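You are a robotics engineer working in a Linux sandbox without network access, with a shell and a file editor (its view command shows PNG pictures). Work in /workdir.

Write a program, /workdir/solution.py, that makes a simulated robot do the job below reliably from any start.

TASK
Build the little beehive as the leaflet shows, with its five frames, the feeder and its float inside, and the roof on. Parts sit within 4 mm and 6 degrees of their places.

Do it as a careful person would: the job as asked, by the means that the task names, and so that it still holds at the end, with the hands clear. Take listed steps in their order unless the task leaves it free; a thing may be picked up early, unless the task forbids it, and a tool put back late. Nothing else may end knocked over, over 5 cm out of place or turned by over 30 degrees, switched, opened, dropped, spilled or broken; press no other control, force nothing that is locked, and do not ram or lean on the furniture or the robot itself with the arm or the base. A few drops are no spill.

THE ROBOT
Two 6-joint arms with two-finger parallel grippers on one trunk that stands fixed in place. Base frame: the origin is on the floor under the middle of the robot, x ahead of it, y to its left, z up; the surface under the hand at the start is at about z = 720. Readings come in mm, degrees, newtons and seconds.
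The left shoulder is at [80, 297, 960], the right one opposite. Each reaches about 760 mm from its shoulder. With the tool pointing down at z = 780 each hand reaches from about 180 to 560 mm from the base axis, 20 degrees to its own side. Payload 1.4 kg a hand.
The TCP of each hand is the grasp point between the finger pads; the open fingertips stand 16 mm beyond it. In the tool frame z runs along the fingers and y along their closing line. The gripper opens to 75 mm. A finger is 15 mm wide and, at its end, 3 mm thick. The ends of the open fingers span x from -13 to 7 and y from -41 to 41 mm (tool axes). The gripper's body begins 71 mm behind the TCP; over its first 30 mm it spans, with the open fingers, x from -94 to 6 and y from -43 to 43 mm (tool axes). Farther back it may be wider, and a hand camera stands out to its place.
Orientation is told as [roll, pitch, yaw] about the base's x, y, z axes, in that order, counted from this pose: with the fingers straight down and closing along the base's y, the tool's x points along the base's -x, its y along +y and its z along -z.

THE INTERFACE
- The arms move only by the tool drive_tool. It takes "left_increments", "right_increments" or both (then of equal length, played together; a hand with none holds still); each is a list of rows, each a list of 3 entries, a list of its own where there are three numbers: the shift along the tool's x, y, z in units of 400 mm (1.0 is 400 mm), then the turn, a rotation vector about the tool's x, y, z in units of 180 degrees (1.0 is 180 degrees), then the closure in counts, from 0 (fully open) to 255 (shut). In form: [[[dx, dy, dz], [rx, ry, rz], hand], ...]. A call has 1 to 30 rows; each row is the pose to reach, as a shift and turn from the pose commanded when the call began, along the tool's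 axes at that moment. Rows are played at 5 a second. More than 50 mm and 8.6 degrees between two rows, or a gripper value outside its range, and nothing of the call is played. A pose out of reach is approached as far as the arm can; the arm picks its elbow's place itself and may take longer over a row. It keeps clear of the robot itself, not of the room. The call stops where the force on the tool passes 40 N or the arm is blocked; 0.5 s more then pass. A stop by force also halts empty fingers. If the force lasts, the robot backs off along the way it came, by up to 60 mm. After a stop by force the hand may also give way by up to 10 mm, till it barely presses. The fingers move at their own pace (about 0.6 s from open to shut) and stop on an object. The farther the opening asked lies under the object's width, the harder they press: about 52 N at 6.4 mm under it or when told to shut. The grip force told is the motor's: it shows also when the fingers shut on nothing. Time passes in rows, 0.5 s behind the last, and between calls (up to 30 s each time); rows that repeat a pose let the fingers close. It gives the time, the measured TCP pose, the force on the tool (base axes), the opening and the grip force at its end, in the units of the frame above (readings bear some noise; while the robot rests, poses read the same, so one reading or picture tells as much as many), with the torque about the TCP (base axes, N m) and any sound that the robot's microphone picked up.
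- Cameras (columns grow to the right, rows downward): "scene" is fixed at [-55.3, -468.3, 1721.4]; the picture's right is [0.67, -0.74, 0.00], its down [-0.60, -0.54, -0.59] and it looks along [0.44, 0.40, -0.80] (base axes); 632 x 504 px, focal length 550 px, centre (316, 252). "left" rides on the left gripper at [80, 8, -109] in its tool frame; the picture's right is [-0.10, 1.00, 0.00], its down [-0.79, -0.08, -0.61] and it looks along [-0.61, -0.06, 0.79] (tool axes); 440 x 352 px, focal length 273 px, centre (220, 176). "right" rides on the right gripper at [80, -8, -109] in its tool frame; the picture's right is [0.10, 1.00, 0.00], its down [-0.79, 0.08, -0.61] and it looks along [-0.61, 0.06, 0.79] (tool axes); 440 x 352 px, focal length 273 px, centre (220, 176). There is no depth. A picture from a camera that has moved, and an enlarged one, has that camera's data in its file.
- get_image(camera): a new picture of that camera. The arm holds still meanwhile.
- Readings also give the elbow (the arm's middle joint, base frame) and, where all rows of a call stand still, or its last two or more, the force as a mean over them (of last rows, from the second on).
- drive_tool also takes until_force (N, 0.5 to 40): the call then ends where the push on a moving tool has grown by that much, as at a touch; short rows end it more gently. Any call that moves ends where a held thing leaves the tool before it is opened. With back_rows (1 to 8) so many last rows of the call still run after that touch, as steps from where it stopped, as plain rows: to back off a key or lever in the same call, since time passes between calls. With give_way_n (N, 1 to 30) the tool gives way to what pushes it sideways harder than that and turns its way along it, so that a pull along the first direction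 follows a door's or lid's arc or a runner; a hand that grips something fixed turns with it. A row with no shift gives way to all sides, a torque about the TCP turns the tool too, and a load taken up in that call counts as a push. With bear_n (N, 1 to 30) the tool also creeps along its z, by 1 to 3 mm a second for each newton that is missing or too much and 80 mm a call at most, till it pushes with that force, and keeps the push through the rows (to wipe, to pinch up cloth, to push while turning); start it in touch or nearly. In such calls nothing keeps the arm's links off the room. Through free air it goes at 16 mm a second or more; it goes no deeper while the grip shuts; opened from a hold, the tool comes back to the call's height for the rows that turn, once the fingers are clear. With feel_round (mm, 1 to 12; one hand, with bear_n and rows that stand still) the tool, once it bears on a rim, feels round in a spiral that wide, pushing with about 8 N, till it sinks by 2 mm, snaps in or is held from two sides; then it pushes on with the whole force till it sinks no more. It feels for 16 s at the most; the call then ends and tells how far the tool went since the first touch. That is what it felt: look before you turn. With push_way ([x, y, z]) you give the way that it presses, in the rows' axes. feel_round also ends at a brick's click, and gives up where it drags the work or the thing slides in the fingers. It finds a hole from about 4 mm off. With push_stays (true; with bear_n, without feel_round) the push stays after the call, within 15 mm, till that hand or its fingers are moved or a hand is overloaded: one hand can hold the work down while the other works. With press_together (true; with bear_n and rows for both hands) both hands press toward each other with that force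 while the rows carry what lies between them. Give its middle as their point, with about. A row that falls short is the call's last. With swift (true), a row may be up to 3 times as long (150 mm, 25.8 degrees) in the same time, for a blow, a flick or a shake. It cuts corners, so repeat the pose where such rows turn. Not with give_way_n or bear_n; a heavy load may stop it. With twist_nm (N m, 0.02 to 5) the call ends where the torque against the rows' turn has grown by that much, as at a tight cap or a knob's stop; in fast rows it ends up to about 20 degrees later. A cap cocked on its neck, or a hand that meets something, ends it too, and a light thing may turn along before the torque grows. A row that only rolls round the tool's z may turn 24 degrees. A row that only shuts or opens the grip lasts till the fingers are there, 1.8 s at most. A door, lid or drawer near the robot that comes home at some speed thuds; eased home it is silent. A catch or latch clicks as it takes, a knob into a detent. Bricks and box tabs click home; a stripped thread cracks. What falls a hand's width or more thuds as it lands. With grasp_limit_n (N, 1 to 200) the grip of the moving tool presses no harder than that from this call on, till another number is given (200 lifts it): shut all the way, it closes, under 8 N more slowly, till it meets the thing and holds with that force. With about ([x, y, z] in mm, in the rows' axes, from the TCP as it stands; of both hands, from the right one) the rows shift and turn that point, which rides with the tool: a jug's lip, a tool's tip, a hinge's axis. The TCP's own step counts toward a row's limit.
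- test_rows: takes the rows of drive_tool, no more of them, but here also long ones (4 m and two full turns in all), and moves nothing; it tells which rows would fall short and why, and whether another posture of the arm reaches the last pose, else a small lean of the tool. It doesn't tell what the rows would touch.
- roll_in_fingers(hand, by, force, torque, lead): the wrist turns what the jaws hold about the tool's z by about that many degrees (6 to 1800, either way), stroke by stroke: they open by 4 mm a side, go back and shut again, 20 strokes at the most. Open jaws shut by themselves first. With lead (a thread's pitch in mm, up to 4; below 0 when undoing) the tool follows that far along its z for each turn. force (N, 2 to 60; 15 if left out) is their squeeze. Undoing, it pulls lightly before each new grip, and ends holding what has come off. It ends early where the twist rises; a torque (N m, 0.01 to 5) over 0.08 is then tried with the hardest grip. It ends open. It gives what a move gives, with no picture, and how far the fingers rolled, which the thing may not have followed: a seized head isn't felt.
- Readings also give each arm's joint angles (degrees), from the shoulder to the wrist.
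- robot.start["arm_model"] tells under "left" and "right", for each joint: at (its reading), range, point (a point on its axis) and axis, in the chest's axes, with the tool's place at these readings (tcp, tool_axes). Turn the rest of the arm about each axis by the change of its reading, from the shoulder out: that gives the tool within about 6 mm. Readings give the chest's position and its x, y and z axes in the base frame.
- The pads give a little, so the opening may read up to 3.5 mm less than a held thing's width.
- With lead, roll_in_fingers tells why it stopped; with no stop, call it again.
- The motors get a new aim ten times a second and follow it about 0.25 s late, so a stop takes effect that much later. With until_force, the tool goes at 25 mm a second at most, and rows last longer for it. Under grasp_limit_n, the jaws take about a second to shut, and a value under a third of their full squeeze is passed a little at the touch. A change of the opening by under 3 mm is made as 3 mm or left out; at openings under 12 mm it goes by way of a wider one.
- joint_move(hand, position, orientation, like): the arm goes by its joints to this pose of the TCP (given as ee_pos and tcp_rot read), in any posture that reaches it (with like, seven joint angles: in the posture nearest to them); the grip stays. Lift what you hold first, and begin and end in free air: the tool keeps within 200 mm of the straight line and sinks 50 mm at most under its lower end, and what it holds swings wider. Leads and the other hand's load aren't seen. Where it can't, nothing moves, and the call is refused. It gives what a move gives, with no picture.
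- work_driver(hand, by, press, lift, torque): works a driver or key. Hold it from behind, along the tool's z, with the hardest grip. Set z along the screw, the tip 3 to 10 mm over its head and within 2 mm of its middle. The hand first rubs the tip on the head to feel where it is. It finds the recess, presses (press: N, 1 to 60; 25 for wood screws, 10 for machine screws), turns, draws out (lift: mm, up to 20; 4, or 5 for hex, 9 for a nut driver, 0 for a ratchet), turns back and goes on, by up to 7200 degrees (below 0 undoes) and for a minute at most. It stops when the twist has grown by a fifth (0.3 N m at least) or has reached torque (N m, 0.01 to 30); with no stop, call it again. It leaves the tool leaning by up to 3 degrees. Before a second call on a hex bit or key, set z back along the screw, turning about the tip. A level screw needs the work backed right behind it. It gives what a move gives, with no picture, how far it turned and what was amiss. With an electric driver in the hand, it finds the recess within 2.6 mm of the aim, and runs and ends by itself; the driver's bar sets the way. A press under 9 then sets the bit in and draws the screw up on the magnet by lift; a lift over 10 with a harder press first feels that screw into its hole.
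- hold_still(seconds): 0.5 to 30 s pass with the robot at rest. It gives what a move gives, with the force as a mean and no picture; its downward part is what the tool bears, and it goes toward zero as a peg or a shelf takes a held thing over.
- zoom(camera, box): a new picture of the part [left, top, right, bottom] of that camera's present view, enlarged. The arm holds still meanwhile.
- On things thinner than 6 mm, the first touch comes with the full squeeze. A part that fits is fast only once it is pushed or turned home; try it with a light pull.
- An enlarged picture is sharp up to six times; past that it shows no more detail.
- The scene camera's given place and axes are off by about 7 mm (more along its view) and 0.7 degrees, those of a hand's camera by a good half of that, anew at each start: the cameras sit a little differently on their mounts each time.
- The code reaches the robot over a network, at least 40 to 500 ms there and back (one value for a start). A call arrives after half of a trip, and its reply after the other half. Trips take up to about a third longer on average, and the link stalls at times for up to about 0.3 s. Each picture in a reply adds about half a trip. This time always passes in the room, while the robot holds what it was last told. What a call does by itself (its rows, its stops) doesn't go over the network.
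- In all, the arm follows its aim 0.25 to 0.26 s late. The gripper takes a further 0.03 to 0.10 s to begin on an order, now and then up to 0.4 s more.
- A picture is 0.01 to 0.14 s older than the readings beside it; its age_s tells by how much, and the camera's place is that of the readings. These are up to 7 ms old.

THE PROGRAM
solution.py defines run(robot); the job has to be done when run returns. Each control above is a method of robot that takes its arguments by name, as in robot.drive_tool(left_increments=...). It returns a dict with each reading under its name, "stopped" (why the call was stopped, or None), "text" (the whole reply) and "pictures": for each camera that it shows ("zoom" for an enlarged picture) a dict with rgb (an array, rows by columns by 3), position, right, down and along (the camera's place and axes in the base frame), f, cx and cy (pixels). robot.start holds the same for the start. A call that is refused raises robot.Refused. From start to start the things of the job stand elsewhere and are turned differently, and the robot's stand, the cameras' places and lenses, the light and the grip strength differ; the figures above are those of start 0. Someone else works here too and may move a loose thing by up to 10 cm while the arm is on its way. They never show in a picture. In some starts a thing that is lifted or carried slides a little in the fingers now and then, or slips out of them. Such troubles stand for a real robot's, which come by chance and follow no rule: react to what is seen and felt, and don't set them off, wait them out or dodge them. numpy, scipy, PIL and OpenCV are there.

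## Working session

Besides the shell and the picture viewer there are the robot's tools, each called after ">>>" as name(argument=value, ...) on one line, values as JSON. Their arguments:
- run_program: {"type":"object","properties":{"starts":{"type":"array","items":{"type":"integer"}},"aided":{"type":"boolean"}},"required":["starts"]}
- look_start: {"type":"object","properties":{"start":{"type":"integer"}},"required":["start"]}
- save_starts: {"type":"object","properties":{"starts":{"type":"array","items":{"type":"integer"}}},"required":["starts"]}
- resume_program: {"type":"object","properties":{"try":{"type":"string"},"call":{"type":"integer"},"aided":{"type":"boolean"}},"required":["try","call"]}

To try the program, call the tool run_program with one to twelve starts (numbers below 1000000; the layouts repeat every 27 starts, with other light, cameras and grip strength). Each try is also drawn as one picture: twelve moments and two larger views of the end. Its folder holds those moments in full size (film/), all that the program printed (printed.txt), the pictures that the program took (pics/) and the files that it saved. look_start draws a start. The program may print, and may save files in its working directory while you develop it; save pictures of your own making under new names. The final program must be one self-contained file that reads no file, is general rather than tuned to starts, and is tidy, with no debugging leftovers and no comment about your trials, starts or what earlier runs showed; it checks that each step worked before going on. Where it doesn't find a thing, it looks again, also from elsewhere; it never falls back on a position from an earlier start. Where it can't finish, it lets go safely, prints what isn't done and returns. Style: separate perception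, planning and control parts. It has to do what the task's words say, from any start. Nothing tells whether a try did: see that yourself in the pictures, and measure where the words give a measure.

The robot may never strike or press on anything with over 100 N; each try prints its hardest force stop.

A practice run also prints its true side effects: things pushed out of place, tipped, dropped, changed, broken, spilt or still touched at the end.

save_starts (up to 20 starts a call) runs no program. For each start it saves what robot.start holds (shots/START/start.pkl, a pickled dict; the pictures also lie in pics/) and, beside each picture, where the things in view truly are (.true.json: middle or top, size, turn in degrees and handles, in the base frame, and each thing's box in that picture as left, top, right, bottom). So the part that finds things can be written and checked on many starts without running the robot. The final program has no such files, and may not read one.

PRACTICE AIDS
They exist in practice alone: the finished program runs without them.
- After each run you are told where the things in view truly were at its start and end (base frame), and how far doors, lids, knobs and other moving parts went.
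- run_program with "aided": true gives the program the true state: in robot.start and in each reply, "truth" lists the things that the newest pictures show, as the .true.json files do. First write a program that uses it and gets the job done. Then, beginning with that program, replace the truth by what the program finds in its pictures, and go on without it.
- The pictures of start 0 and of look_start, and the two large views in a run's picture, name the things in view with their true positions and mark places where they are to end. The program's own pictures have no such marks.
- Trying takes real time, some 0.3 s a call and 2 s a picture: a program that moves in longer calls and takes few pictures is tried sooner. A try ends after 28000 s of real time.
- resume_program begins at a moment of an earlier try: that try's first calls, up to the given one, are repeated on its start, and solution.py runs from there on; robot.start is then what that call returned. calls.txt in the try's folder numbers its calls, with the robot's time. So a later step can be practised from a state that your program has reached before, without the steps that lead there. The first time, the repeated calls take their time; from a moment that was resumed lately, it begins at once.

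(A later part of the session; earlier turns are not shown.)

```bash
cd /workdir; cat src/mb_handle.py; cat src/ma_scout.py
```

```text
from ma_scout import *

# ======================================================================================
# Control 3: handling a part. One hand works while the other one's camera watches.
# ======================================================================================


class Moved(Trouble):
    """A thing isn't where it was when the plan was made."""


class Missed(Trouble):
    """The fingers haven't found a thing where it was believed to be."""


class Jammed(Trouble):
    """The load has caught on something."""


class Berth:
    """Where a load is let go. Entry gives that pose as the belief now has it; base is the thing that takes the load.

    Stroke and rims are as in a step. A load that doesn't rest there goes the last of its way by itself.
    """

    def __init__(self, base, entry, stroke, rims=(), rests=True):
        self.base, self.entry, self.stroke, self.rims, self.rests = base, entry, stroke, rims, rests

    def above(self, height):
        return self.entry() @ shift(0, 0, height)

    def heights(self, thing):
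        """How far the thing's corners are above where they will be at the entry."""
        return (thing.corners - moved(self.entry(), thing.shape.corners))[:, 2]


class Handler:
    def __init__(self, belief, eyes, scout):
        self.belief, self.eyes, self.scout = belief, eyes, scout
        self.watcher = None

    # ---- looking

    def pictures(self, hand, thing, thorough=False):
        """Pictures of a thing from the working hand and from aside."""
        cameras = [self.watcher] * bool(self.watcher) + ["scene"] * (thorough or thing.name in SMALL or not self.watcher)
        return [self.eyes.take(hand.side)] + [self.eyes.take(camera, surrounds(thing, 35)) for camera in cameras]

    def look(self, hand, berth, unrest=0.0, thorough=False):
        """Looks at the load and its berth, each of which may have moved by this share of a slip or a nudge."""
        shaky = [thing for thing in (hand.load, berth.base) if thing is not None and thing.name not in RACKS]
        for thing in shaky:
            self.eyes.loosen(thing, unrest)
        return self.eyes.explain(self.pictures(hand, hand.load, thorough), shaky)

    def seek(self, hand, root, picture):
        """Finds a thing that has been moved on the bench."""
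        log("NOTE seek", root.name)
        self.belief.lose(root)
        if not self.eyes.find(picture, root):
            self.watcher, root.fallen = None, root.name in SMALL
            hand.rise(120)
            self.scout.locate([root])

    def shows_or_seek(self, hand, root, picture):
        """Seeks a loose thing that is missing in a picture; tells whether the picture says anything of it."""
        fit = self.eyes.explain([picture], [root])
        if fit.denies(self.belief.family(root)):
            self.seek(hand, root, picture)
        return fit.seen(self.belief.family(root))[1] >= 10

    def sight(self, hand, thing):
        """Makes sure that a thing is still where it was, by the other cameras if it is hidden from the hand's own."""
        root, before, tool, other = thing.line[-1], thing.pose, hand.pose, other_side(hand.side)
        if root.name not in LOOSE:
            self.eyes.look(hand.side)
            return
        self.eyes.loosen(root, 0.25)
        if not (self.shows_or_seek(hand, root, self.eyes.take(hand.side))
                or self.shows_or_seek(hand, root, self.eyes.take("scene", surrounds(root, 110)))):
            log("NOTE hidden", root.name)
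            if self.scout.turn_to(other, root.middle, 380, 35):
                self.shows_or_seek(hand, root, self.eyes.take(other))
            self.clear_for(hand.side, ())
        if (np.array(gap(before, thing.pose)) > (15, 8)).any():
            raise Moved(f"the {root.name} has been moved")
        if gap(tool, hand.pose)[0] > 15:
            raise Trouble(f"the {root.name} didn't show where the {hand.side} hand was to take it")

    # ---- sharing the room

    def clear_for(self, side, keep_off, stage=None):
        """Gets the other hand out of the way of these shapes, to watch the stage if there is one."""
        other, self.watcher = other_side(side), None
        for last_try in (False, True):
            try:
                if stage is None:
                    self.scout.park(other)
                elif self.scout.watch(other, stage, keep_off):
                    self.watcher = other
                return
            except NoWay:
                if last_try:
                    raise
                self.scout.park(side)

    def travel(self, hand, goal):
        """Goes by a clear way; the other hand leaves if it is what bars the way."""
        try:
            hand.travel(goal)
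        except NoWay:
            self.clear_for(hand.side, ())
            hand.travel(goal)

    # ---- taking

    def reach(self, hand, thing, tool, grips):
        """Brings the open fingers around a thing; the tool's pose is given in the thing's axes."""
        hand.grip(grips.opening)
        self.travel(hand, grips.back(thing.pose @ tool, HOVER))
        self.sight(hand, thing)
        hand.move((grips.back(thing.pose @ tool, 25), hand.SLOW))
        hand.learn(0.6)
        for _ in range(3):
            goal = thing.pose @ tool
            hand.move((grips.back(goal, 7), hand.SLOW), (goal, hand.CREEP))
            off = np.array(gap(hand.pose, goal))
            if (off < (7, 4)).all():
                hand.learn(0.5)
            self.eyes.look(hand.side)
            off = np.array(gap(hand.pose, thing.pose @ tool))
            log("reach", thing.name, tw(inv(thing.pose @ tool) @ hand.pose))
            if (off < (1.7, 1.5)).all():
                return
        if (off > (4.5, 4)).any():
            raise Missed(f"the {hand.side} hand can't get at the {thing.name}")

    def grasp(self, hand, thing, tool, grips):
        self.reach(hand, thing, tool, grips)
        hand.grip(0)
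        if not -3.6 < hand.opening - grips.width < 2.5:
            hand.grip(grips.opening)
            raise Missed(f"the fingers didn't shut on the {thing.name}")

    def hold(self, hand, thing, plan):
        """Grips a thing, which from then on is this hand's load."""
        self.grasp(hand, thing, plan.open, plan.grips)
        self.belief.attach(thing, hand.model)
        hand.load, hand.hold = thing, hand.opening
        pads, skew = plan.held @ shift(0, 0, 10), gap(plan.open, plan.held)[1]
        self.belief.loosen(thing, spread(np.array([0.7, 1.5, 0.7]) + skew / 8, np.array([1, 0.7, 1]) + skew / 4), pads)
        self.belief.observe(thing, hand.model, inv(plan.held), spread((np.inf, 0.3, np.inf), (0.4, np.inf, 0.3)), pads)

    def take(self, hand, thing, plan):
        """Grips a thing and lifts it clear."""
        self.hold(hand, thing, plan)
        low, high = plan.grips.back(hand.pose, 10), plan.grips.back(hand.pose, HOVER)
        hand.move((low, hand.CREEP), (plan.sidestep @ low, hand.SLOW), (plan.sidestep @ high, hand.SLOW), jolt=0.1)
        self.eyes.look(hand.side, [thing])
        log("in hand", hand.opening, tw(inv(plan.held) @ inv(thing.local)))

    def hand_over(self, giver, taker, slot):
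        """Passes the load to the other hand, which takes it by its top edge."""
        thing, meeting = giver.load, plan_hand_over(slot, giver.side, inv(giver.load.local), giver.opening)
        if meeting is None:
            raise NoWay(f"no way to pass the {thing.name} on")
        pose, grips, grip = meeting
        log("NOTE hand over", giver.side, tw(pose), tw(grips.held[grip]))
        self.clear_for(giver.side, ())
        giver.travel(pose @ inv(thing.local))
        self.eyes.explain(self.pictures(giver, thing), [thing])
        try:
            self.hold(taker, thing, Transfer(taker.side, grips, grip))
        except Missed:
            taker.move((grips.back(taker.pose, HOVER), taker.SLOW))
            self.eyes.loosen(thing, 0.5)
            raise
        giver.load = None
        giver.grip(giver.hold + 16, (grips.back(giver.pose, HOVER), giver.SLOW))
        self.eyes.explain([self.eyes.take(side) for side in SIDES], [thing])
        log("in hand", taker.opening, tw(inv(grips.held[grip]) @ inv(thing.local)))

    def let_go(self, hand, parent, leeway, aside=np.eye(4)):
        """Opens the fingers by this much and draws them off, stepping aside if one of them has no room to open."""
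        thing, hand.load = hand.load, None
        self.belief.attach(thing, parent)
        start = aside @ hand.pose
        hand.grip(hand.hold + leeway, *zip((start, *way_off(start)), (hand.CREEP, hand.CREEP, hand.SLOW)))
        hand.learn(0.8)

    # ---- setting down

    def align(self, hand, berth, height, tolerance, height_tolerance=2.2):
        """Brings the load straight above its entry, always coming from above so that the joints' friction acts alike."""
        thing = hand.load
        foot = thing.shape.corners[::2] if thing.shape.bounds[1, 2] > 100 else thing.shape.corners
        for share in (0.6, 0.45, 0.35, 0.35, 0.35):
            if not hand.lower(lifted(berth.entry(), height) @ inv(thing.local)):
                raise Jammed(f"the {thing.name} has caught on something")
            hand.learn(share)
            self.look(hand, berth)
            goal = lifted(berth.entry(), height)
            off = moved(thing.pose, foot) - moved(goal, foot)
            log("align", tw(inv(goal) @ thing.pose), "%.2f" % self.belief.doubt(thing, berth.base))
            if np.abs(off[:, :2] @ goal[:2, :2]).max() < tolerance and np.abs(off[:, 2]).max() < height_tolerance:
                return

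    def pass_rim(self, hand, berth, rim, tolerance):
        """Gets the load past a narrow opening: straight if it will go, else by feeling round."""
        thing = hand.load
        for feel in (False, True, True):
            self.align(hand, berth, rim + 3, tolerance)
            hand.move((lifted(berth.entry(), max(rim - 7, -0.5)) @ inv(thing.local), hand.CREEP), jolt=0.1)
            self.look(hand, berth, 0.1)
            log("pushed", tw(inv(berth.entry()) @ thing.pose))
            if feel and berth.heights(thing).max() >= rim - 2.8:
                hand.bear(5, feel=3)
                self.look(hand, berth, 0.1)
                log("felt", tw(inv(berth.entry()) @ thing.pose))
            if berth.heights(thing).max() < rim - 2.8:
                return
        raise Jammed(f"the {thing.name} won't go in")

    def seat(self, hand, berth):
        """Sets the load down on its seat, pressing only if it doesn't get there by itself."""
        thing = hand.load
        if berth.heights(thing).min() > 12:
            self.align(hand, berth, 4, 1.0)
        hand.move((lifted(berth.entry(), -1.5) @ inv(thing.local), hand.CREEP), jolt=0.1)
        for force in (5, 9, 14, 0):
            self.look(hand, berth, 0.1)
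            log("down", tw(inv(berth.entry()) @ thing.pose))
            if berth.heights(thing).mean() < 2:
                return
            if force:
                hand.bear(force, feel=3 if force > 5 else None)
        raise Jammed(f"the {thing.name} won't go home")

    def hover(self, hand, berth):
        """Holds the load still above its entry and makes sure of where both are."""
        thing = hand.load
        for _ in range(3):
            tools = np.array([berth.above(berth.stroke), berth.entry()]) @ inv(thing.local)
            if hand.model.slack(tools).min() < 0:
                raise NoWay(f"the {hand.side} hand can't reach the {thing.name}'s place as it holds it")
            self.travel(hand, tools[0])
            hand.move((tools[0] @ thing.local @ shift(0, 0, -4) @ inv(thing.local), hand.CREEP))
            hand.learn(0.6)
            fit = self.look(hand, berth, 0.25, thorough=True)
            if berth.base is not None and berth.base.name not in RACKS and fit.denies(self.belief.family(berth.base)):
                self.seek(hand, berth.base, fit.pictures[0])
            if gap(thing.pose, berth.above(berth.stroke))[0] < 20:
                return
        raise Trouble(f"the {thing.name}'s place keeps moving")

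    def set_down(self, hand, berth):
        """Brings the load to where it can be let go."""
        thing = hand.load
        for last_try in (False, False, True):
            self.hover(hand, berth)
            try:
                for rim, tolerance in berth.rims:
                    self.pass_rim(hand, berth, rim, tolerance)
                if berth.rests:
                    self.seat(hand, berth)
                elif not berth.rims:
                    self.align(hand, berth, 0, 1.0, 1.6)
                return
            except (Jammed, Blocked) as trouble:
                hand.rise(berth.stroke - berth.heights(thing).mean())
                if isinstance(trouble, Blocked):
                    self.clear_for(hand.side, ())
                if last_try:
                    raise
                print(trouble)

    def stand(self, thing, pose, doubt):
        """The thing stands on the bench at about this pose."""
        self.belief.put(thing, None, on_table(*pose[:2, 3], yaw_of(pose)), doubt * self.eyes.NUDGE + self.eyes.LEVEL)

    def set_on_bench(self, hand, spot, leeway):
        thing = hand.load
        self.travel(hand, lifted(spot, HOVER) @ inv(thing.local))
        self.eyes.look(hand.side, [thing])
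        hand.move((lifted(spot, 6) @ inv(thing.local), hand.SLOW))
        hand.learn(0.7)
        hand.move((lifted(spot, 6) @ inv(thing.local), hand.SLOW), (lifted(spot, -2) @ inv(thing.local), hand.CREEP), jolt=0.1)
        self.let_go(hand, None, leeway)
        self.stand(thing, thing.pose, 0.4)
        self.sight(hand, thing)

    def lay_down(self, hand):
        """Lowers the load onto whatever is under it, and lets it go."""
        hand.move((lifted(hand.pose, TABLE - 3 - hand.load.corners[:, 2].min()), hand.SLOW), until_force=8)
        self.let_go(hand, None, 14)

    # ---- finding a part that has left the fingers

    def refind(self, hand, thing, guesses, dark=False):
        """Finds a part at one of these guesses, looking from elsewhere if need be.

        If the first guess lies in the dark, pictures can't refine it, and it will do that the part shows at none of the others.
        """
        near = guesses[0][1] if guesses[0][0] is None else guesses[0][0].pose @ guesses[0][1]
        middle = moved(near, thing.shape.middle)
        for elevation, aside in ((None, 0), (80, 0), (55, 60), (55, -60)):
            if elevation is not None:
                self.belief.put(thing, *guesses[0])
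                self.clear_for(hand.side, ())
                hand.grip(75)
                self.scout.turn_to(hand.side, middle, 300, elevation, bearing_from(hand.side, middle) + aside)
            shows, nowhere_else = self.eyes.choose(self.pictures(hand, thing, thorough=True), thing, guesses)
            if dark and (gap(thing.pose, near)[0] < 12 if shows else nowhere_else and elevation is not None):
                return self.belief.put(thing, *guesses[0])
            if shows:
                return
        self.belief.put(thing, *guesses[0])
        self.belief.lose(thing, fallen=thing.name in SMALL)
from m9_hand import *

# ======================================================================================
# Control 2: moving the cameras, to find things and to learn the arms' errors
# ======================================================================================


def bearing_from(side, target):
    return np.arctan2(*(target - SHOULDER[side])[1::-1]) / DEG


class Scout:
    # Spots (x, y) of the bench that the left hand searches; the right hand takes their mirror images.
    LOOKOUTS = ((420, 350), (430, 680), (400, 60), (240, 400), (240, 80), (520, 200))

    def __init__(self, belief, eyes, hands):
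        self.belief, self.eyes, self.hands = belief, eyes, hands
        self.elbow_room = Space.ARM_GAP + 17

    def park(self, side):
        if self.hands[side].load is None and gap(self.hands[side].pose, PARKED[side])[0] > 30:
            self.hands[side].travel(PARKED[side])

    def _go_to_first(self, side, tools, keep_off=()):
        """Takes a hand to the first of these poses that is well clear, also of some more shapes; tells whether there was one."""
        hand = self.hands[side]
        space, tries = hand.space(), 0
        for tool in tools:
            points = space.points(tool)
            clear = clearance(points, space.fixed, 30) >= 30 and clearance(points, keep_off, self.elbow_room) >= self.elbow_room
            if tries < 12 and clear and space.room(tool) > 17:
                if tool is hand.pose:
                    return True
                tries += 1
                if space.route(hand.pose, tool):
                    with contextlib.suppress(Blocked):
                        hand.travel(tool)
                        return True
        return False

    def turn_to(self, side, target, distance, elevation, bearing=None):
        """Points a hand's camera at a place; tells whether it could."""
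        return self._go_to_first(side, viewpoints(self.belief, side, target, distance, elevation, bearing)[:150])

    def search(self, camera, wanted, around=None):
        """Takes a picture, corrects the belief by it, and searches it for those of the wanted things that are lost."""
        picture = self.eyes.take(camera, around)
        self.eyes.explain([picture])
        for thing in wanted:
            if thing.lost:
                self.eyes.find(picture, thing)

    def confirm(self, thing, side=None, elevation=60, aside=0):
        """Looks at a thing from near by; a loose thing that doesn't show there is lost again."""
        side = side or SIDES[int(thing.middle[1] < 0)]
        distance = 300 if thing.name in SMALL else 380
        if self.turn_to(side, thing.middle, distance, elevation - 15 * thing.fallen, bearing_from(side, thing.middle) + aside):
            picture = self.eyes.take(side)
            if self.belief.family(thing) == [self.belief.things["floor"]]:
                self.eyes.settle_front(picture, thing)
            if self.eyes.explain([picture], [thing]).denies(self.belief.family(thing)):
                self.belief.lose(thing)
                self.eyes.find(picture, thing)
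            if thing.fallen and not thing.lost:  # only an enlarged picture tells which way up it lies
                picture = self.eyes.take(side, surrounds(thing, 25))
                self.belief.lose(thing)
                thing.fallen = not self.eyes.find(picture, thing)

    def locate(self, wanted):
        """Searches for lost things: with the fixed camera, then with the hands' cameras from ever other places."""
        unsure = [thing for thing in wanted if thing.lost]
        free = [side for side in SIDES if self.hands[side].load is None]
        for side in free:
            self.park(side)
        views = [("scene", None, 0)] + [(side, np.array([x, y * (1 if side == "left" else -1), TABLE + 20.0]), aside)
                                        for aside in (0, 60, -60) for x, y in self.LOOKOUTS for side in free]
        for camera, spot, aside in views:
            if spot is None or self.turn_to(camera, spot, 400, 62, bearing_from(camera, spot) + aside):
                self.search(camera, unsure)
            for thing in list(unsure):
                if not thing.lost:
                    self.confirm(thing, None if len(free) == 2 else free[0])
                    if not thing.lost:
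                        unsure.remove(thing)
            if not unsure:
                return
        raise Lost("can't find: " + ", ".join(thing.name for thing in unsure))

    def _keep(self, camera, around=None):
        """A picture that has corrected the belief and stays of use when its camera has moved on."""
        picture = self.eyes.take(camera, around)
        self.eyes.explain([picture])
        picture.camera = Standpoint(picture.camera)
        return picture

    def trace(self, thing):
        """Searches for a part from a rack that has fallen, in pictures from ever more sides."""
        spot = np.r_[thing.middle[:2], TABLE + 40]
        nearer = SIDES[int(spot[1] < 0)]
        for side in SIDES:
            self.park(side)
        pictures = [self._keep("scene", spot + 170 * np.array([(1, 1, 0.3), (-1, -1, -0.3), (1, -1, 0), (-1, 1, 0)]))]
        for side, distance, aside in ((nearer, 400, 60), (nearer, 520, 100), (other_side(nearer), 520, 40)):
            self.park(other_side(side))
            self.hands[side].grip(75)
            for elevation, bearing in ((80, 0), (50, aside), (50, -aside)):
                if self.turn_to(side, spot, distance, elevation, bearing_from(side, spot) + bearing):
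                    pictures.append(self._keep(side))
            if Tumble(self.belief, thing, pictures, surroundings(self.belief)[1:]).find(self.eyes):
                log("NOTE traced", thing.name, thing.middle, "tilt %.0f" % (np.arccos(thing.pose[2, 2]) / DEG))
                return
        raise Lost(f"can't find the {thing.name}")

    def survey(self):
        """Finds everything, then looks from more sides till both arms' errors are well known."""
        things = self.belief.things
        for stage in STAGES:
            self.locate([things[name] for name in stage])
        for side, rack in (("left", "wall rack"), ("right", "frame rack")):
            self.park(other_side(side))
            for name, elevation, aside in (("floor", 70, 60), (rack, 50, -50), ("floor", 45, -30)):
                self.confirm(things[name], side, elevation, aside)
        self.park("right")
        self.eyes.measure_platform()

    def watch(self, side, stage, keep_off):
        """Sets a hand where its camera best sees a part go in, out of the way of these shapes; else parks it."""
        hand = self.hands[side]
        hand.grip(75)
        tools = viewpoints(self.belief, side, stage.middle, 400, 35)
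        for corner in HAND_CORNERS[::3]:
            places = (tools @ np.r_[corner, 1])[:, :3]
            apart = [shape.distance(moved(inv(T), places)) for shape, T in keep_off + hand.space().other_arm]
            tools = tools[np.min(apart, axis=0) > self.elbow_room]
        tools = list(tools[::max(1, len(tools) // 160)])
        ratings = [stage.vagueness((tool @ hand.model.mount)[:3, 3]) for tool in tools]
        uv, depth = self.eyes.picture_from(side, self.eyes.lenses[side]).project(stage.middle)
        if 300 < depth < 560 and np.abs(uv - (220, 100)).max() < 65:
            tools, ratings = tools + [hand.pose], ratings + [0.8 * stage.vagueness(hand.model.camera.pose[:3, 3])]
        if self._go_to_first(side, [tools[k] for k in np.argsort(ratings)], keep_off):
            log("watch", side, "%.2f best %.2f scene %.2f" % (stage.vagueness(hand.model.camera.pose[:3, 3]), min(ratings), stage.vagueness(self.belief.cameras["scene"].pose[:3, 3])))
            return True
        self.park(side)
        return False
```

```bash
cd /workdir; cat src/m9_hand.py; cat dev/lab.py; cat dev/drop.py
```

```text
from m8b_rescue import *

# ======================================================================================
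# Control 1: one arm
# ======================================================================================


class Trouble(Exception):
    """A step didn't go as planned."""


class NoWay(Trouble):
    """An arm can't get where it should."""


class Blocked(NoWay):
    """The robot has kept one arm from coming nearer to the other."""


class Lost(Trouble):
    """A thing doesn't show, wherever it is looked for."""


class Dropped(Trouble):
    """A part has slipped out of the fingers."""


class Hand:
    """Moves one arm by true poses of its tool and keeps the belief up with it."""

    FAST, SLOW, CREEP = (45.0, 8.0), (14.0, 3.0), (3.0, 0.8)
    FELL_SHORT = "it fell short"

    def __init__(self, robot, belief, side):
        self.robot, self.belief, self.side, self.model = robot, belief, side, belief.arms[side]
        self.command = self.model.reading
        self.closure, self.load, self.hold = 0, None, 0.0
        self.last_miss, self.force = np.zeros(6), np.zeros(3)

    @property
    def pose(self):
        return self.model.pose

    @property
    def opening(self):
        return self.model.opening

    @property
    def has_dropped(self):
        return self.load is not None and self.opening < max(self.hold - 3, self.hold / 2)

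    def space(self):
        return Space(self.belief, self.side, self.opening, self.load, self.load and inv(self.load.local))

    def _play(self, commands, slow, jolt, **options):
        """Plays commanded poses; returns why the robot stopped, if it did."""
        for first in range(0, len(commands), 30):
            chunk = commands[first:first + 30]
            twists = [twist_of(inv(self.command) @ T) for T in chunk]
            rows = [[(t[:3] / 400).tolist(), (t[3:] / np.pi).tolist(), self.closure] for t in twists]
            try:
                reply = self.robot.drive_tool(**{self.side + "_increments": rows}, **options)
            except self.robot.Refused as refusal:
                raise Trouble(f"a move was refused: {refusal}") from refusal
            reading, self.force = tool_reading(reply, self.side), np.array(reply[self.side + "_force"])
            stopped = reply["stopped"]
            halted = bool(stopped) or "out of reach" in reply["text"]  # the robot then counts rows from where the arm is
            passed = [reading] if stopped else chunk[:-1] + [reading]
            self.belief.arm_moved(self.side, passed, reply[self.side + "_grip_width"], slow and not stopped, jolt)
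            self.command = reading if halted else chunk[-1]
            if self.has_dropped:
                raise Dropped(f"the {self.load.name} has slipped out of the fingers")
            if "meet the other arm" in reply["text"]:
                raise Blocked(f"the other arm is in the {self.side} hand's way")
            if stopped or ("bear_n" not in options and gap(reading, chunk[-1])[0] > 25):
                return stopped or self.FELL_SHORT
        return None

    def _commands(self, legs):
        commands, last = [self.command], self.pose
        for goal, pace in legs:
            for T in between(last, goal, 25, 5):
                commands += between(commands[-1], self.model.command_for(T), *pace)
            last = goal
        return commands[1:]

    def move(self, *legs, jolt=0.0, **options):
        """Goes straight to each of these poses in turn; a leg is a pose and a pace."""
        return self._play(self._commands(legs), True, jolt, **options)

    def lower(self, tool):
        """Comes down to a pose from above, ending at a touch if the way is long; tells whether it got there."""
        guard = {"until_force": 12} if self.pose[2, 3] - tool[2, 3] > 14 else {}
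        stopped = self.move((lifted(tool, 7), self.SLOW), (tool, self.CREEP), **guard)
        return not stopped and self.pose[2, 3] - tool[2, 3] < 10

    def learn(self, share):
        """After a move in free air: counts later rows from nearer to where the arm came to rest, the more so where it sticks."""
        miss = twist_of(inv(self.command) @ self.model.reading)
        stuck = miss * self.last_miss > 0.6 * self.last_miss ** 2
        self.command, self.last_miss = self.command @ step(np.where(stuck, max(share, 0.7), share) * miss), miss

    def grip(self, opening, *legs):
        """Opens or shuts the fingers, and then goes on at once along these legs."""
        before, self.closure = self.closure, int(round(255 * (1 - np.clip(opening, 0, 75) / 75)))
        if legs:
            self._play([self.command] * 2 + self._commands(legs), True, 0.1)
        elif self.closure != before:
            self._play([self.command] * 3, True, 0.05)

    def bear(self, force, feel=None):
        """Creeps straight down till it pushes with this force; with feel (mm) it seeks an opening that far around."""
        options, before = {} if feel is None else {"feel_round": feel}, self.model.reading[:3, 3]
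        way = self.command[:3, :3].T @ (self.model.command_for(lifted(self.pose, -30))[:3, 3] - before)
        command = self.command.copy()
        if not self._play([self.command] * (1 if feel else 5), True, 0.1, bear_n=force, push_way=(way / np.linalg.norm(way)).tolist(), **options):
            command[:3, 3] = self.model.reading[:3, 3] - [0, 0, force / 2]
            self.command = command

    def rise(self, height):
        """Goes straight up, as far as the arm reaches."""
        self.move((highest(self.model, self.pose, self.pose[2, 3] + height), self.SLOW), jolt=0.1)

    def drag(self, tools):
        """Leads what the fingers hold over the bench through these poses, aiming ahead by as much as friction holds it back.

        Tells whether it got through; either way the arm ends without strain.
        """
        lead, jammed = np.zeros(3), False  # x, y and yaw
        for goal in tools:
            for _ in range(3):
                aim = shift(*goal[:3, 3] + [*lead[:2], 0]) @ turn("z", lead[2]) @ shift(*-goal[:3, 3]) @ goal
                stopped = self.move((aim, (8, 2.5)), jolt=0.05)
                miss = np.r_[(goal - self.pose)[:2, 3], yaw_of(goal @ inv(self.pose))]
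                lead += 0.75 * miss
                if np.hypot(*miss[:2]) < 3 and abs(miss[2]) < 1.5:
                    break
                jammed = stopped or np.hypot(*self.force[:2]) > 13 or abs(lead[2]) > 14
                if jammed:
                    break
            if jammed:
                break
        self.move((self.pose, self.SLOW))
        return not jammed

    def travel(self, goal):
        for _ in range(2):
            way = self.space().route(self.pose, goal, persistent=True)
            if way is None:
                raise NoWay(f"no clear way for the {self.side} hand")
            rows, last = [], self.command
            commands = [self.model.command_for(T) for T in way]
            for command, following in zip(commands, commands[1:] + [None]):
                if following is None or (np.array(gap(last, following)) > self.FAST).any():
                    rows += between(last, command, *self.FAST)
                    last = command
            stopped = self._play(rows, False, 0.0)
            if not stopped:
                return self.learn(0.4)
            if stopped != self.FELL_SHORT or np.hypot(*self.force[:2]) > 13:
                break
            self.learn(1.0)
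        raise Trouble(f"the {self.side} hand didn't get where it was sent: {stopped}")
"harness for experiments: logs calls, saves overlays, checkpoints, records belief operations for offline replay"
from dbg import *
import builtins,time,os,traceback,io
def log(*a):
    with open('log.txt' if LIVE[0] else '/dev/stdout','a') as o: print(ROBOT[0].n,*[' '.join('%.1f'%v for v in x) if isinstance(x,np.ndarray) else x for x in a],file=o)
builtins.log=log;builtins.tw=tw
from mc_build import *
import mc_build,mb_handle,sys
sys.modules['mb_build']=mc_build
mc_build.print=mb_handle.print=lambda *a:(log('PRINT',*a),LIVE[0] and builtins.print(ROBOT[0].n,*a))
READS=('head pan','joints allow','_mean force','stops so far','joints al','_ee_pos','_tcp_rot','_force:','_ft_torque','_grip_width','_joint','_elbow','time:','chest','truth')
class Logged:
    def __init__(s,robot): s.r=robot;s.n=0;s.start=robot.start;s.Refused=robot.Refused;s.truth=[];s.pics=0
    def __getattr__(s,k):
        f=getattr(s.r,k)
        def g(**a):
            s.n+=1;s.last=r=f(**a)
            if k=='drive_tool':
                s.truth=[];side='left' if 'left_increments' in a else 'right';extra=[l for l in r['text'].split('\n') if not any(w in l[:26] for w in READS) and l!=r['stopped']]
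                with open('looks.txt','a') as o: print(s.n,'drive',side,len(a[side+'_increments']),r[side+'_ee_pos'],r[side+'_force'],r[side+'_grip_width'],r['stopped'] or '',extra,file=o)
                if r['stopped'] or extra: log('!!',(r['stopped'] or '')[:110],extra)
            else: s.truth+=r.get('truth') or []
            return r
        return g
ROBOT=[None];DEPTH=[0];LIVE=[True]
class Names(pickle.Pickler):
    def persistent_id(s,o):
        if isinstance(o,Node): return ('node',o.name)
        if isinstance(o,ArmModel): return ('arm',o.name)
        if isinstance(o,Shape): return ('shape',next(k for k in SHAPES if SHAPES[k] is o))
        if isinstance(o,Picture): return ('pic',o.camera.name,cv2.imencode('.png',np.ascontiguousarray(o.rgb),[cv2.IMWRITE_PNG_COMPRESSION,1])[1].tobytes(),o.focal,tuple(o.centre),tuple(o.table_colour))
TRUE={'floor':'hive floor','end wall':'hive end wall','back wall':'hive back wall','front wall':'hive front wall','runner':'notched runner','frame':'comb frame','feeder':'syrup feeder','float':'feeder float','cork':'feed hole cork','roof':'hive roof'}
def true_error(belief,thing,truth):
    "estimated minus true place of the thing's middle in the hive, in the thing's axes"
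    F=[u for u in truth if u['name']=='hive floor'];c=[np.array(u['centre']) for u in truth if u['name']==TRUE.get(KIND[thing.name],thing.name)]
    if not F or not c: return None
    fl=belief.things['floor'];T=on_table(*F[0]['centre'][:2],F[0]['yaw'])@shift(0,19.1,0);L=inv(fl.pose)@thing.pose
    e=min((moved(L,thing.shape.middle)-moved(inv(T),p) for p in c),key=np.linalg.norm)
    return e@L[:3,:3] if np.linalg.norm(e)<25 else None
LASTF=[]
def true_place(B,s,truth):
    "true offset of a part from its place, in the hive's axes"
    F=[u for u in truth if u['name']=='hive floor'];c=[u for u in truth if u['name']==TRUE.get(KIND[s.name],s.name)]
    F=F or LASTF;LASTF[:]=F[:1]
    if not F or not c: return None
    T=on_table(*F[0]['centre'][:2],F[0]['yaw'])@shift(0,19.1,0);m=moved(s.place,(0,0,14) if s.name=='crown board' else SHAPES[KIND[s.name]].middle)
    u=min(c,key=lambda u:np.linalg.norm(moved(inv(T),u['centre'])-m))
    return np.r_[moved(inv(T),u['centre'])-m,(u['yaw']-F[0]['yaw']+45)%90-45,u['tilt']]
def pictures_seen(eyes,sight):
    n=ROBOT[0].n;os.makedirs('ov',exist_ok=True)
    f=sight
    for k,P in enumerate(f.pictures):
        m=n-len(f.pictures)+1+k
        cv2.imwrite(f'ov/{m:04d}.jpg',overlay(f,P,1.5 if P.size[0]<500 else 1.0444)[...,::-1],[cv2.IMWRITE_JPEG_QUALITY,90])
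        with open('looks.txt','a') as o: print(m,P.camera.name,round(P.focal),' '.join(f'{t.name}:{q/c:.2f}/{c:.0f}' for t,q,c in zip(f.things,f.found[k],f.count[k]) if c>5),file=o)
def recorded(cls,name):
    f=getattr(cls,name)
    def g(self,*a,**k):
        top=LIVE[0] and ROBOT[0] and not DEPTH[0]
        if top:
            with open('ops.bin','ab') as o: Names(o).dump((ROBOT[0].n,cls.__name__,name,a,k,ROBOT[0].truth if name in('explain','choose') else None))
        DEPTH[0]+=1
        try: r=f(self,*a,**k)
        finally: DEPTH[0]-=1
        if top and name=='explain' and OVERLAYS[0]: pictures_seen(self,r)
        if top and name=='choose' and OVERLAYS[0]: s=self.belief.snapshot();pictures_seen(self,Fit(self.belief,a[0]));self.belief.restore(s)
        return r
    setattr(cls,name,g)
OVERLAYS=[True]
for n in 'put lose loosen loosen_alike attach observe arm_moved reframe'.split(): recorded(Belief,n)
for n in 'explain find loosen settle_front choose measure_platform'.split(): recorded(Eyes,n)
def blame(b,sp,tool,full=False):
    pts=sp.points(tool);name=lambda f:next((t.name for t in b.things.values() if t.shape is f[0] and np.allclose(t.pose,f[1])),{id(POSTS):'posts',id(BACKDROP):'backdrop',id(TABLE_TOP[0]):'table'}.get(id(f[0]),'arm'))
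    r,f=min(((clearance(pts,[f],30),f) for f in sp.fixed+sp.other_arm),key=lambda x:x[0]);k=f[0].distance(moved(inv(f[1]),pts)).argmin()
    return name(f)+('/hand' if k<len(sp.bare_hand) else '/load' if k<len(sp.hand) else '/link')+(' %.1f at %s'%(r,moved(inv(tool),pts[k]).round()) if full else '')
def start_no(): return int(os.getcwd().split('start')[-1].split('_')[0])
def wire(B,r):
    for o in (B.eyes,*B.hands.values()): o.robot=r
def save(B,name):
    r=ROBOT[0];wire(B,None);pickle.dump((r.n,B),open(f'cp{r.n}.pkl','wb'));wire(B,r);log('==',name,'t=%.0f'%(time.time()-T0[0]))
def folder(run):
    "run: 23 or '23.4' (run.start)"
    a=str(run).split('.');return sorted(glob.glob('/workdir/runs/%03d_start%s'%(int(a[0]),a[1] if a[1:] else '*')))[0]
def checkpoint(run,call):
    n,B=pickle.load(open(folder(run)+'/cp%d.pkl'%call,'rb'))
    for t in B.belief.things.values():
        t.fallen=getattr(t,'fallen',False);same=[s for n,s in SHAPES.items() if t.name in SMALL and n.startswith(t.name) and np.allclose(s.bounds,t.shape.bounds,atol=.7) and np.allclose(s.points.mean(0),t.shape.points.mean(0),atol=1.5)]
        t.shape=PLATFORM if t.name=='platform' else same[0] if same else SHAPES[KIND.get(t.name,t.name)]
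    for t in B.belief.nodes: t.fallen=getattr(t,'fallen',False)
    for h in B.hands.values(): h.force=np.zeros(3)
    return B
def load(robot,path):
    B=checkpoint(*path);r=ROBOT[0]=Logged(robot);r.n=path[1];wire(B,r);T0[0]=time.time()
    return B
T0=[time.time()]
def begin(robot,resume=None):
    if resume: return load(robot,resume)
    B=Builder(Logged(robot));ROBOT[0]=B.eyes.robot;save(B,'start');B.scout.survey()
    L=true_layout(start_no())
    log('survey',' '.join('%s %.0f/%.0f;'%(n,gap(L[n],B.belief.things[n].pose)[0],(yaw_of(inv(L[n])@B.belief.things[n].pose)+(90 if n!='floor' else 180))%(180 if n!='floor' else 360)-(90 if n!='floor' else 180)) for n in L))
    return B
def main(robot,resume=None,until=None,first=None):
    B=begin(robot,resume)
    if first: first(B)
    for k,s in enumerate(ORDER):
        again=s in ORDER[:k]
        if resume and s.name in B.placed and not again: continue
        if not again: save(B,s.name)
        if s.name==until: break
        try: B.do(s)
        except Exception as e:
            log(traceback.format_exc());print(ROBOT[0].n,'FAILED',s.name,repr(e));save(B,'failed')
            for c in ('scene','left','right'): B.eyes.explain([B.eyes.take(c)])
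            return
        if not again: log('TRUE',s.name,true_place(B,s,ROBOT[0].truth))
    B.leave()
    print('done')
    return B
"lets rack parts fall, to practise finding them and taking them up"
from lab import *
def let_fall(B,name,rng,h=None,d=None,way=None):
    thing,step=B.things[name],STEP[name]
    plan=plan_transfer(B.belief,thing,step.grips,thing.pose[None],np.zeros(1),90,[]) or plan_transfer(B.belief,thing,step.grips,thing.pose[None],np.zeros(1),50,[])
    B.failed=[];B.take(thing,plan);hand=B.hands[plan.side]
    h=rng.uniform(5,90) if h is None else h;d=rng.choice([4,10,20,50,90]) if d is None else d
    if d>12 and 'wall' in name: h=max(h,rng.uniform(0,d*1.5))
    way=(B.floor.middle-thing.middle)[:2] if way is None else np.array(way,float);way=way/np.linalg.norm(way)+rng.normal(size=2)*.4;way*=d/np.linalg.norm(way)
    up=highest(hand.model,hand.pose,hand.pose[2,3]+h);sp=hand.space()
    for k in (1,.7,.45,.25,.1,0):
        goal=shift(*up[:3,3]+[*way*k,0])@turn('z',k*rng.normal()*(3+d/5))@turn('x',k*rng.normal()*3)@shift(*-up[:3,3])@up
        if hand.model.slack(goal)>0 and all(sp.room(T,3)>1 for T in between(up,goal,8,3)): break
    hand.move((up,hand.FAST),(goal,hand.SLOW));log('NOTE fall',name,'h %.0f d %.0f'%(up[2,3]-plan.way[1][2,3],d*k))
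    load,hand.load=hand.load,None;hand.grip(hand.opening+9);hand.rise(25);hand.grip(0);hand.load=load
    B.belief.put(thing,hand.model,inv(hand.pose)@lifted(thing.pose,-25),spread(1,1));B.failed=[]
    return hand
def record(B,hand,k):
    thing,hand.load=hand.load,None;B.belief.attach(thing,None);B.belief.lose(thing);held=thing.pose
    near=np.r_[thing.middle[:2],TABLE+40];B.handler.clear_for(hand.side,());hand.grip(75);hand.rise(40);views=[];truth=[]
    for elevation,aside in ((80,0),(50,60),(50,-60)):
        if B.scout.turn_to(hand.side,near,380,elevation,bearing_from(hand.side,near)+aside):
            P=[B.eyes.take(hand.side),B.eyes.take('scene',near+170*np.array([[1,1,.3],[-1,-1,-.3],[1,-1,0],[-1,1,0]]))]
            B.eyes.explain(P);truth+=ROBOT[0].truth;wire(B,None);views.append(pickle.dumps((B,P)));wire(B,ROBOT[0])
    T=[u for u in truth if u['name']==TRUE.get(KIND[thing.name],thing.name)];known=[t.middle for t in B.belief.known() if KIND.get(t.name)==KIND[thing.name]]
    T=[u for u in T if all(np.linalg.norm(u['centre']-m)>7 for m in known)]
    log('NOTE lies',thing.name,thing.middle,T[-1:] and [T[-1][k] for k in('centre','yaw','tilt')])
    pickle.dump((thing.name,hand.side,held,views,T[-1:]),open('fall%d.pkl'%k,'wb'))
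    if T and np.linalg.norm(T[-1]['centre']-moved(B.homes[thing][0].pose@B.homes[thing][1],thing.shape.middle))<9: B.belief.put(thing,*B.homes[thing],spread(2,2))
def gather(robot):
    B=begin(robot);n=start_no();rng=np.random.default_rng(n)
    for k,name in enumerate((('runner 1','runner 2')[n%2],('end wall 1','end wall 2','back wall','front wall','end wall 2')[n%5],('feeder','frame 1','frame 3')[n%3])):
        try: record(B,let_fall(B,name,rng,way=(0,-1) if name=='feeder' else None),k)
        except Exception: log(traceback.format_exc())
    print('done')
```

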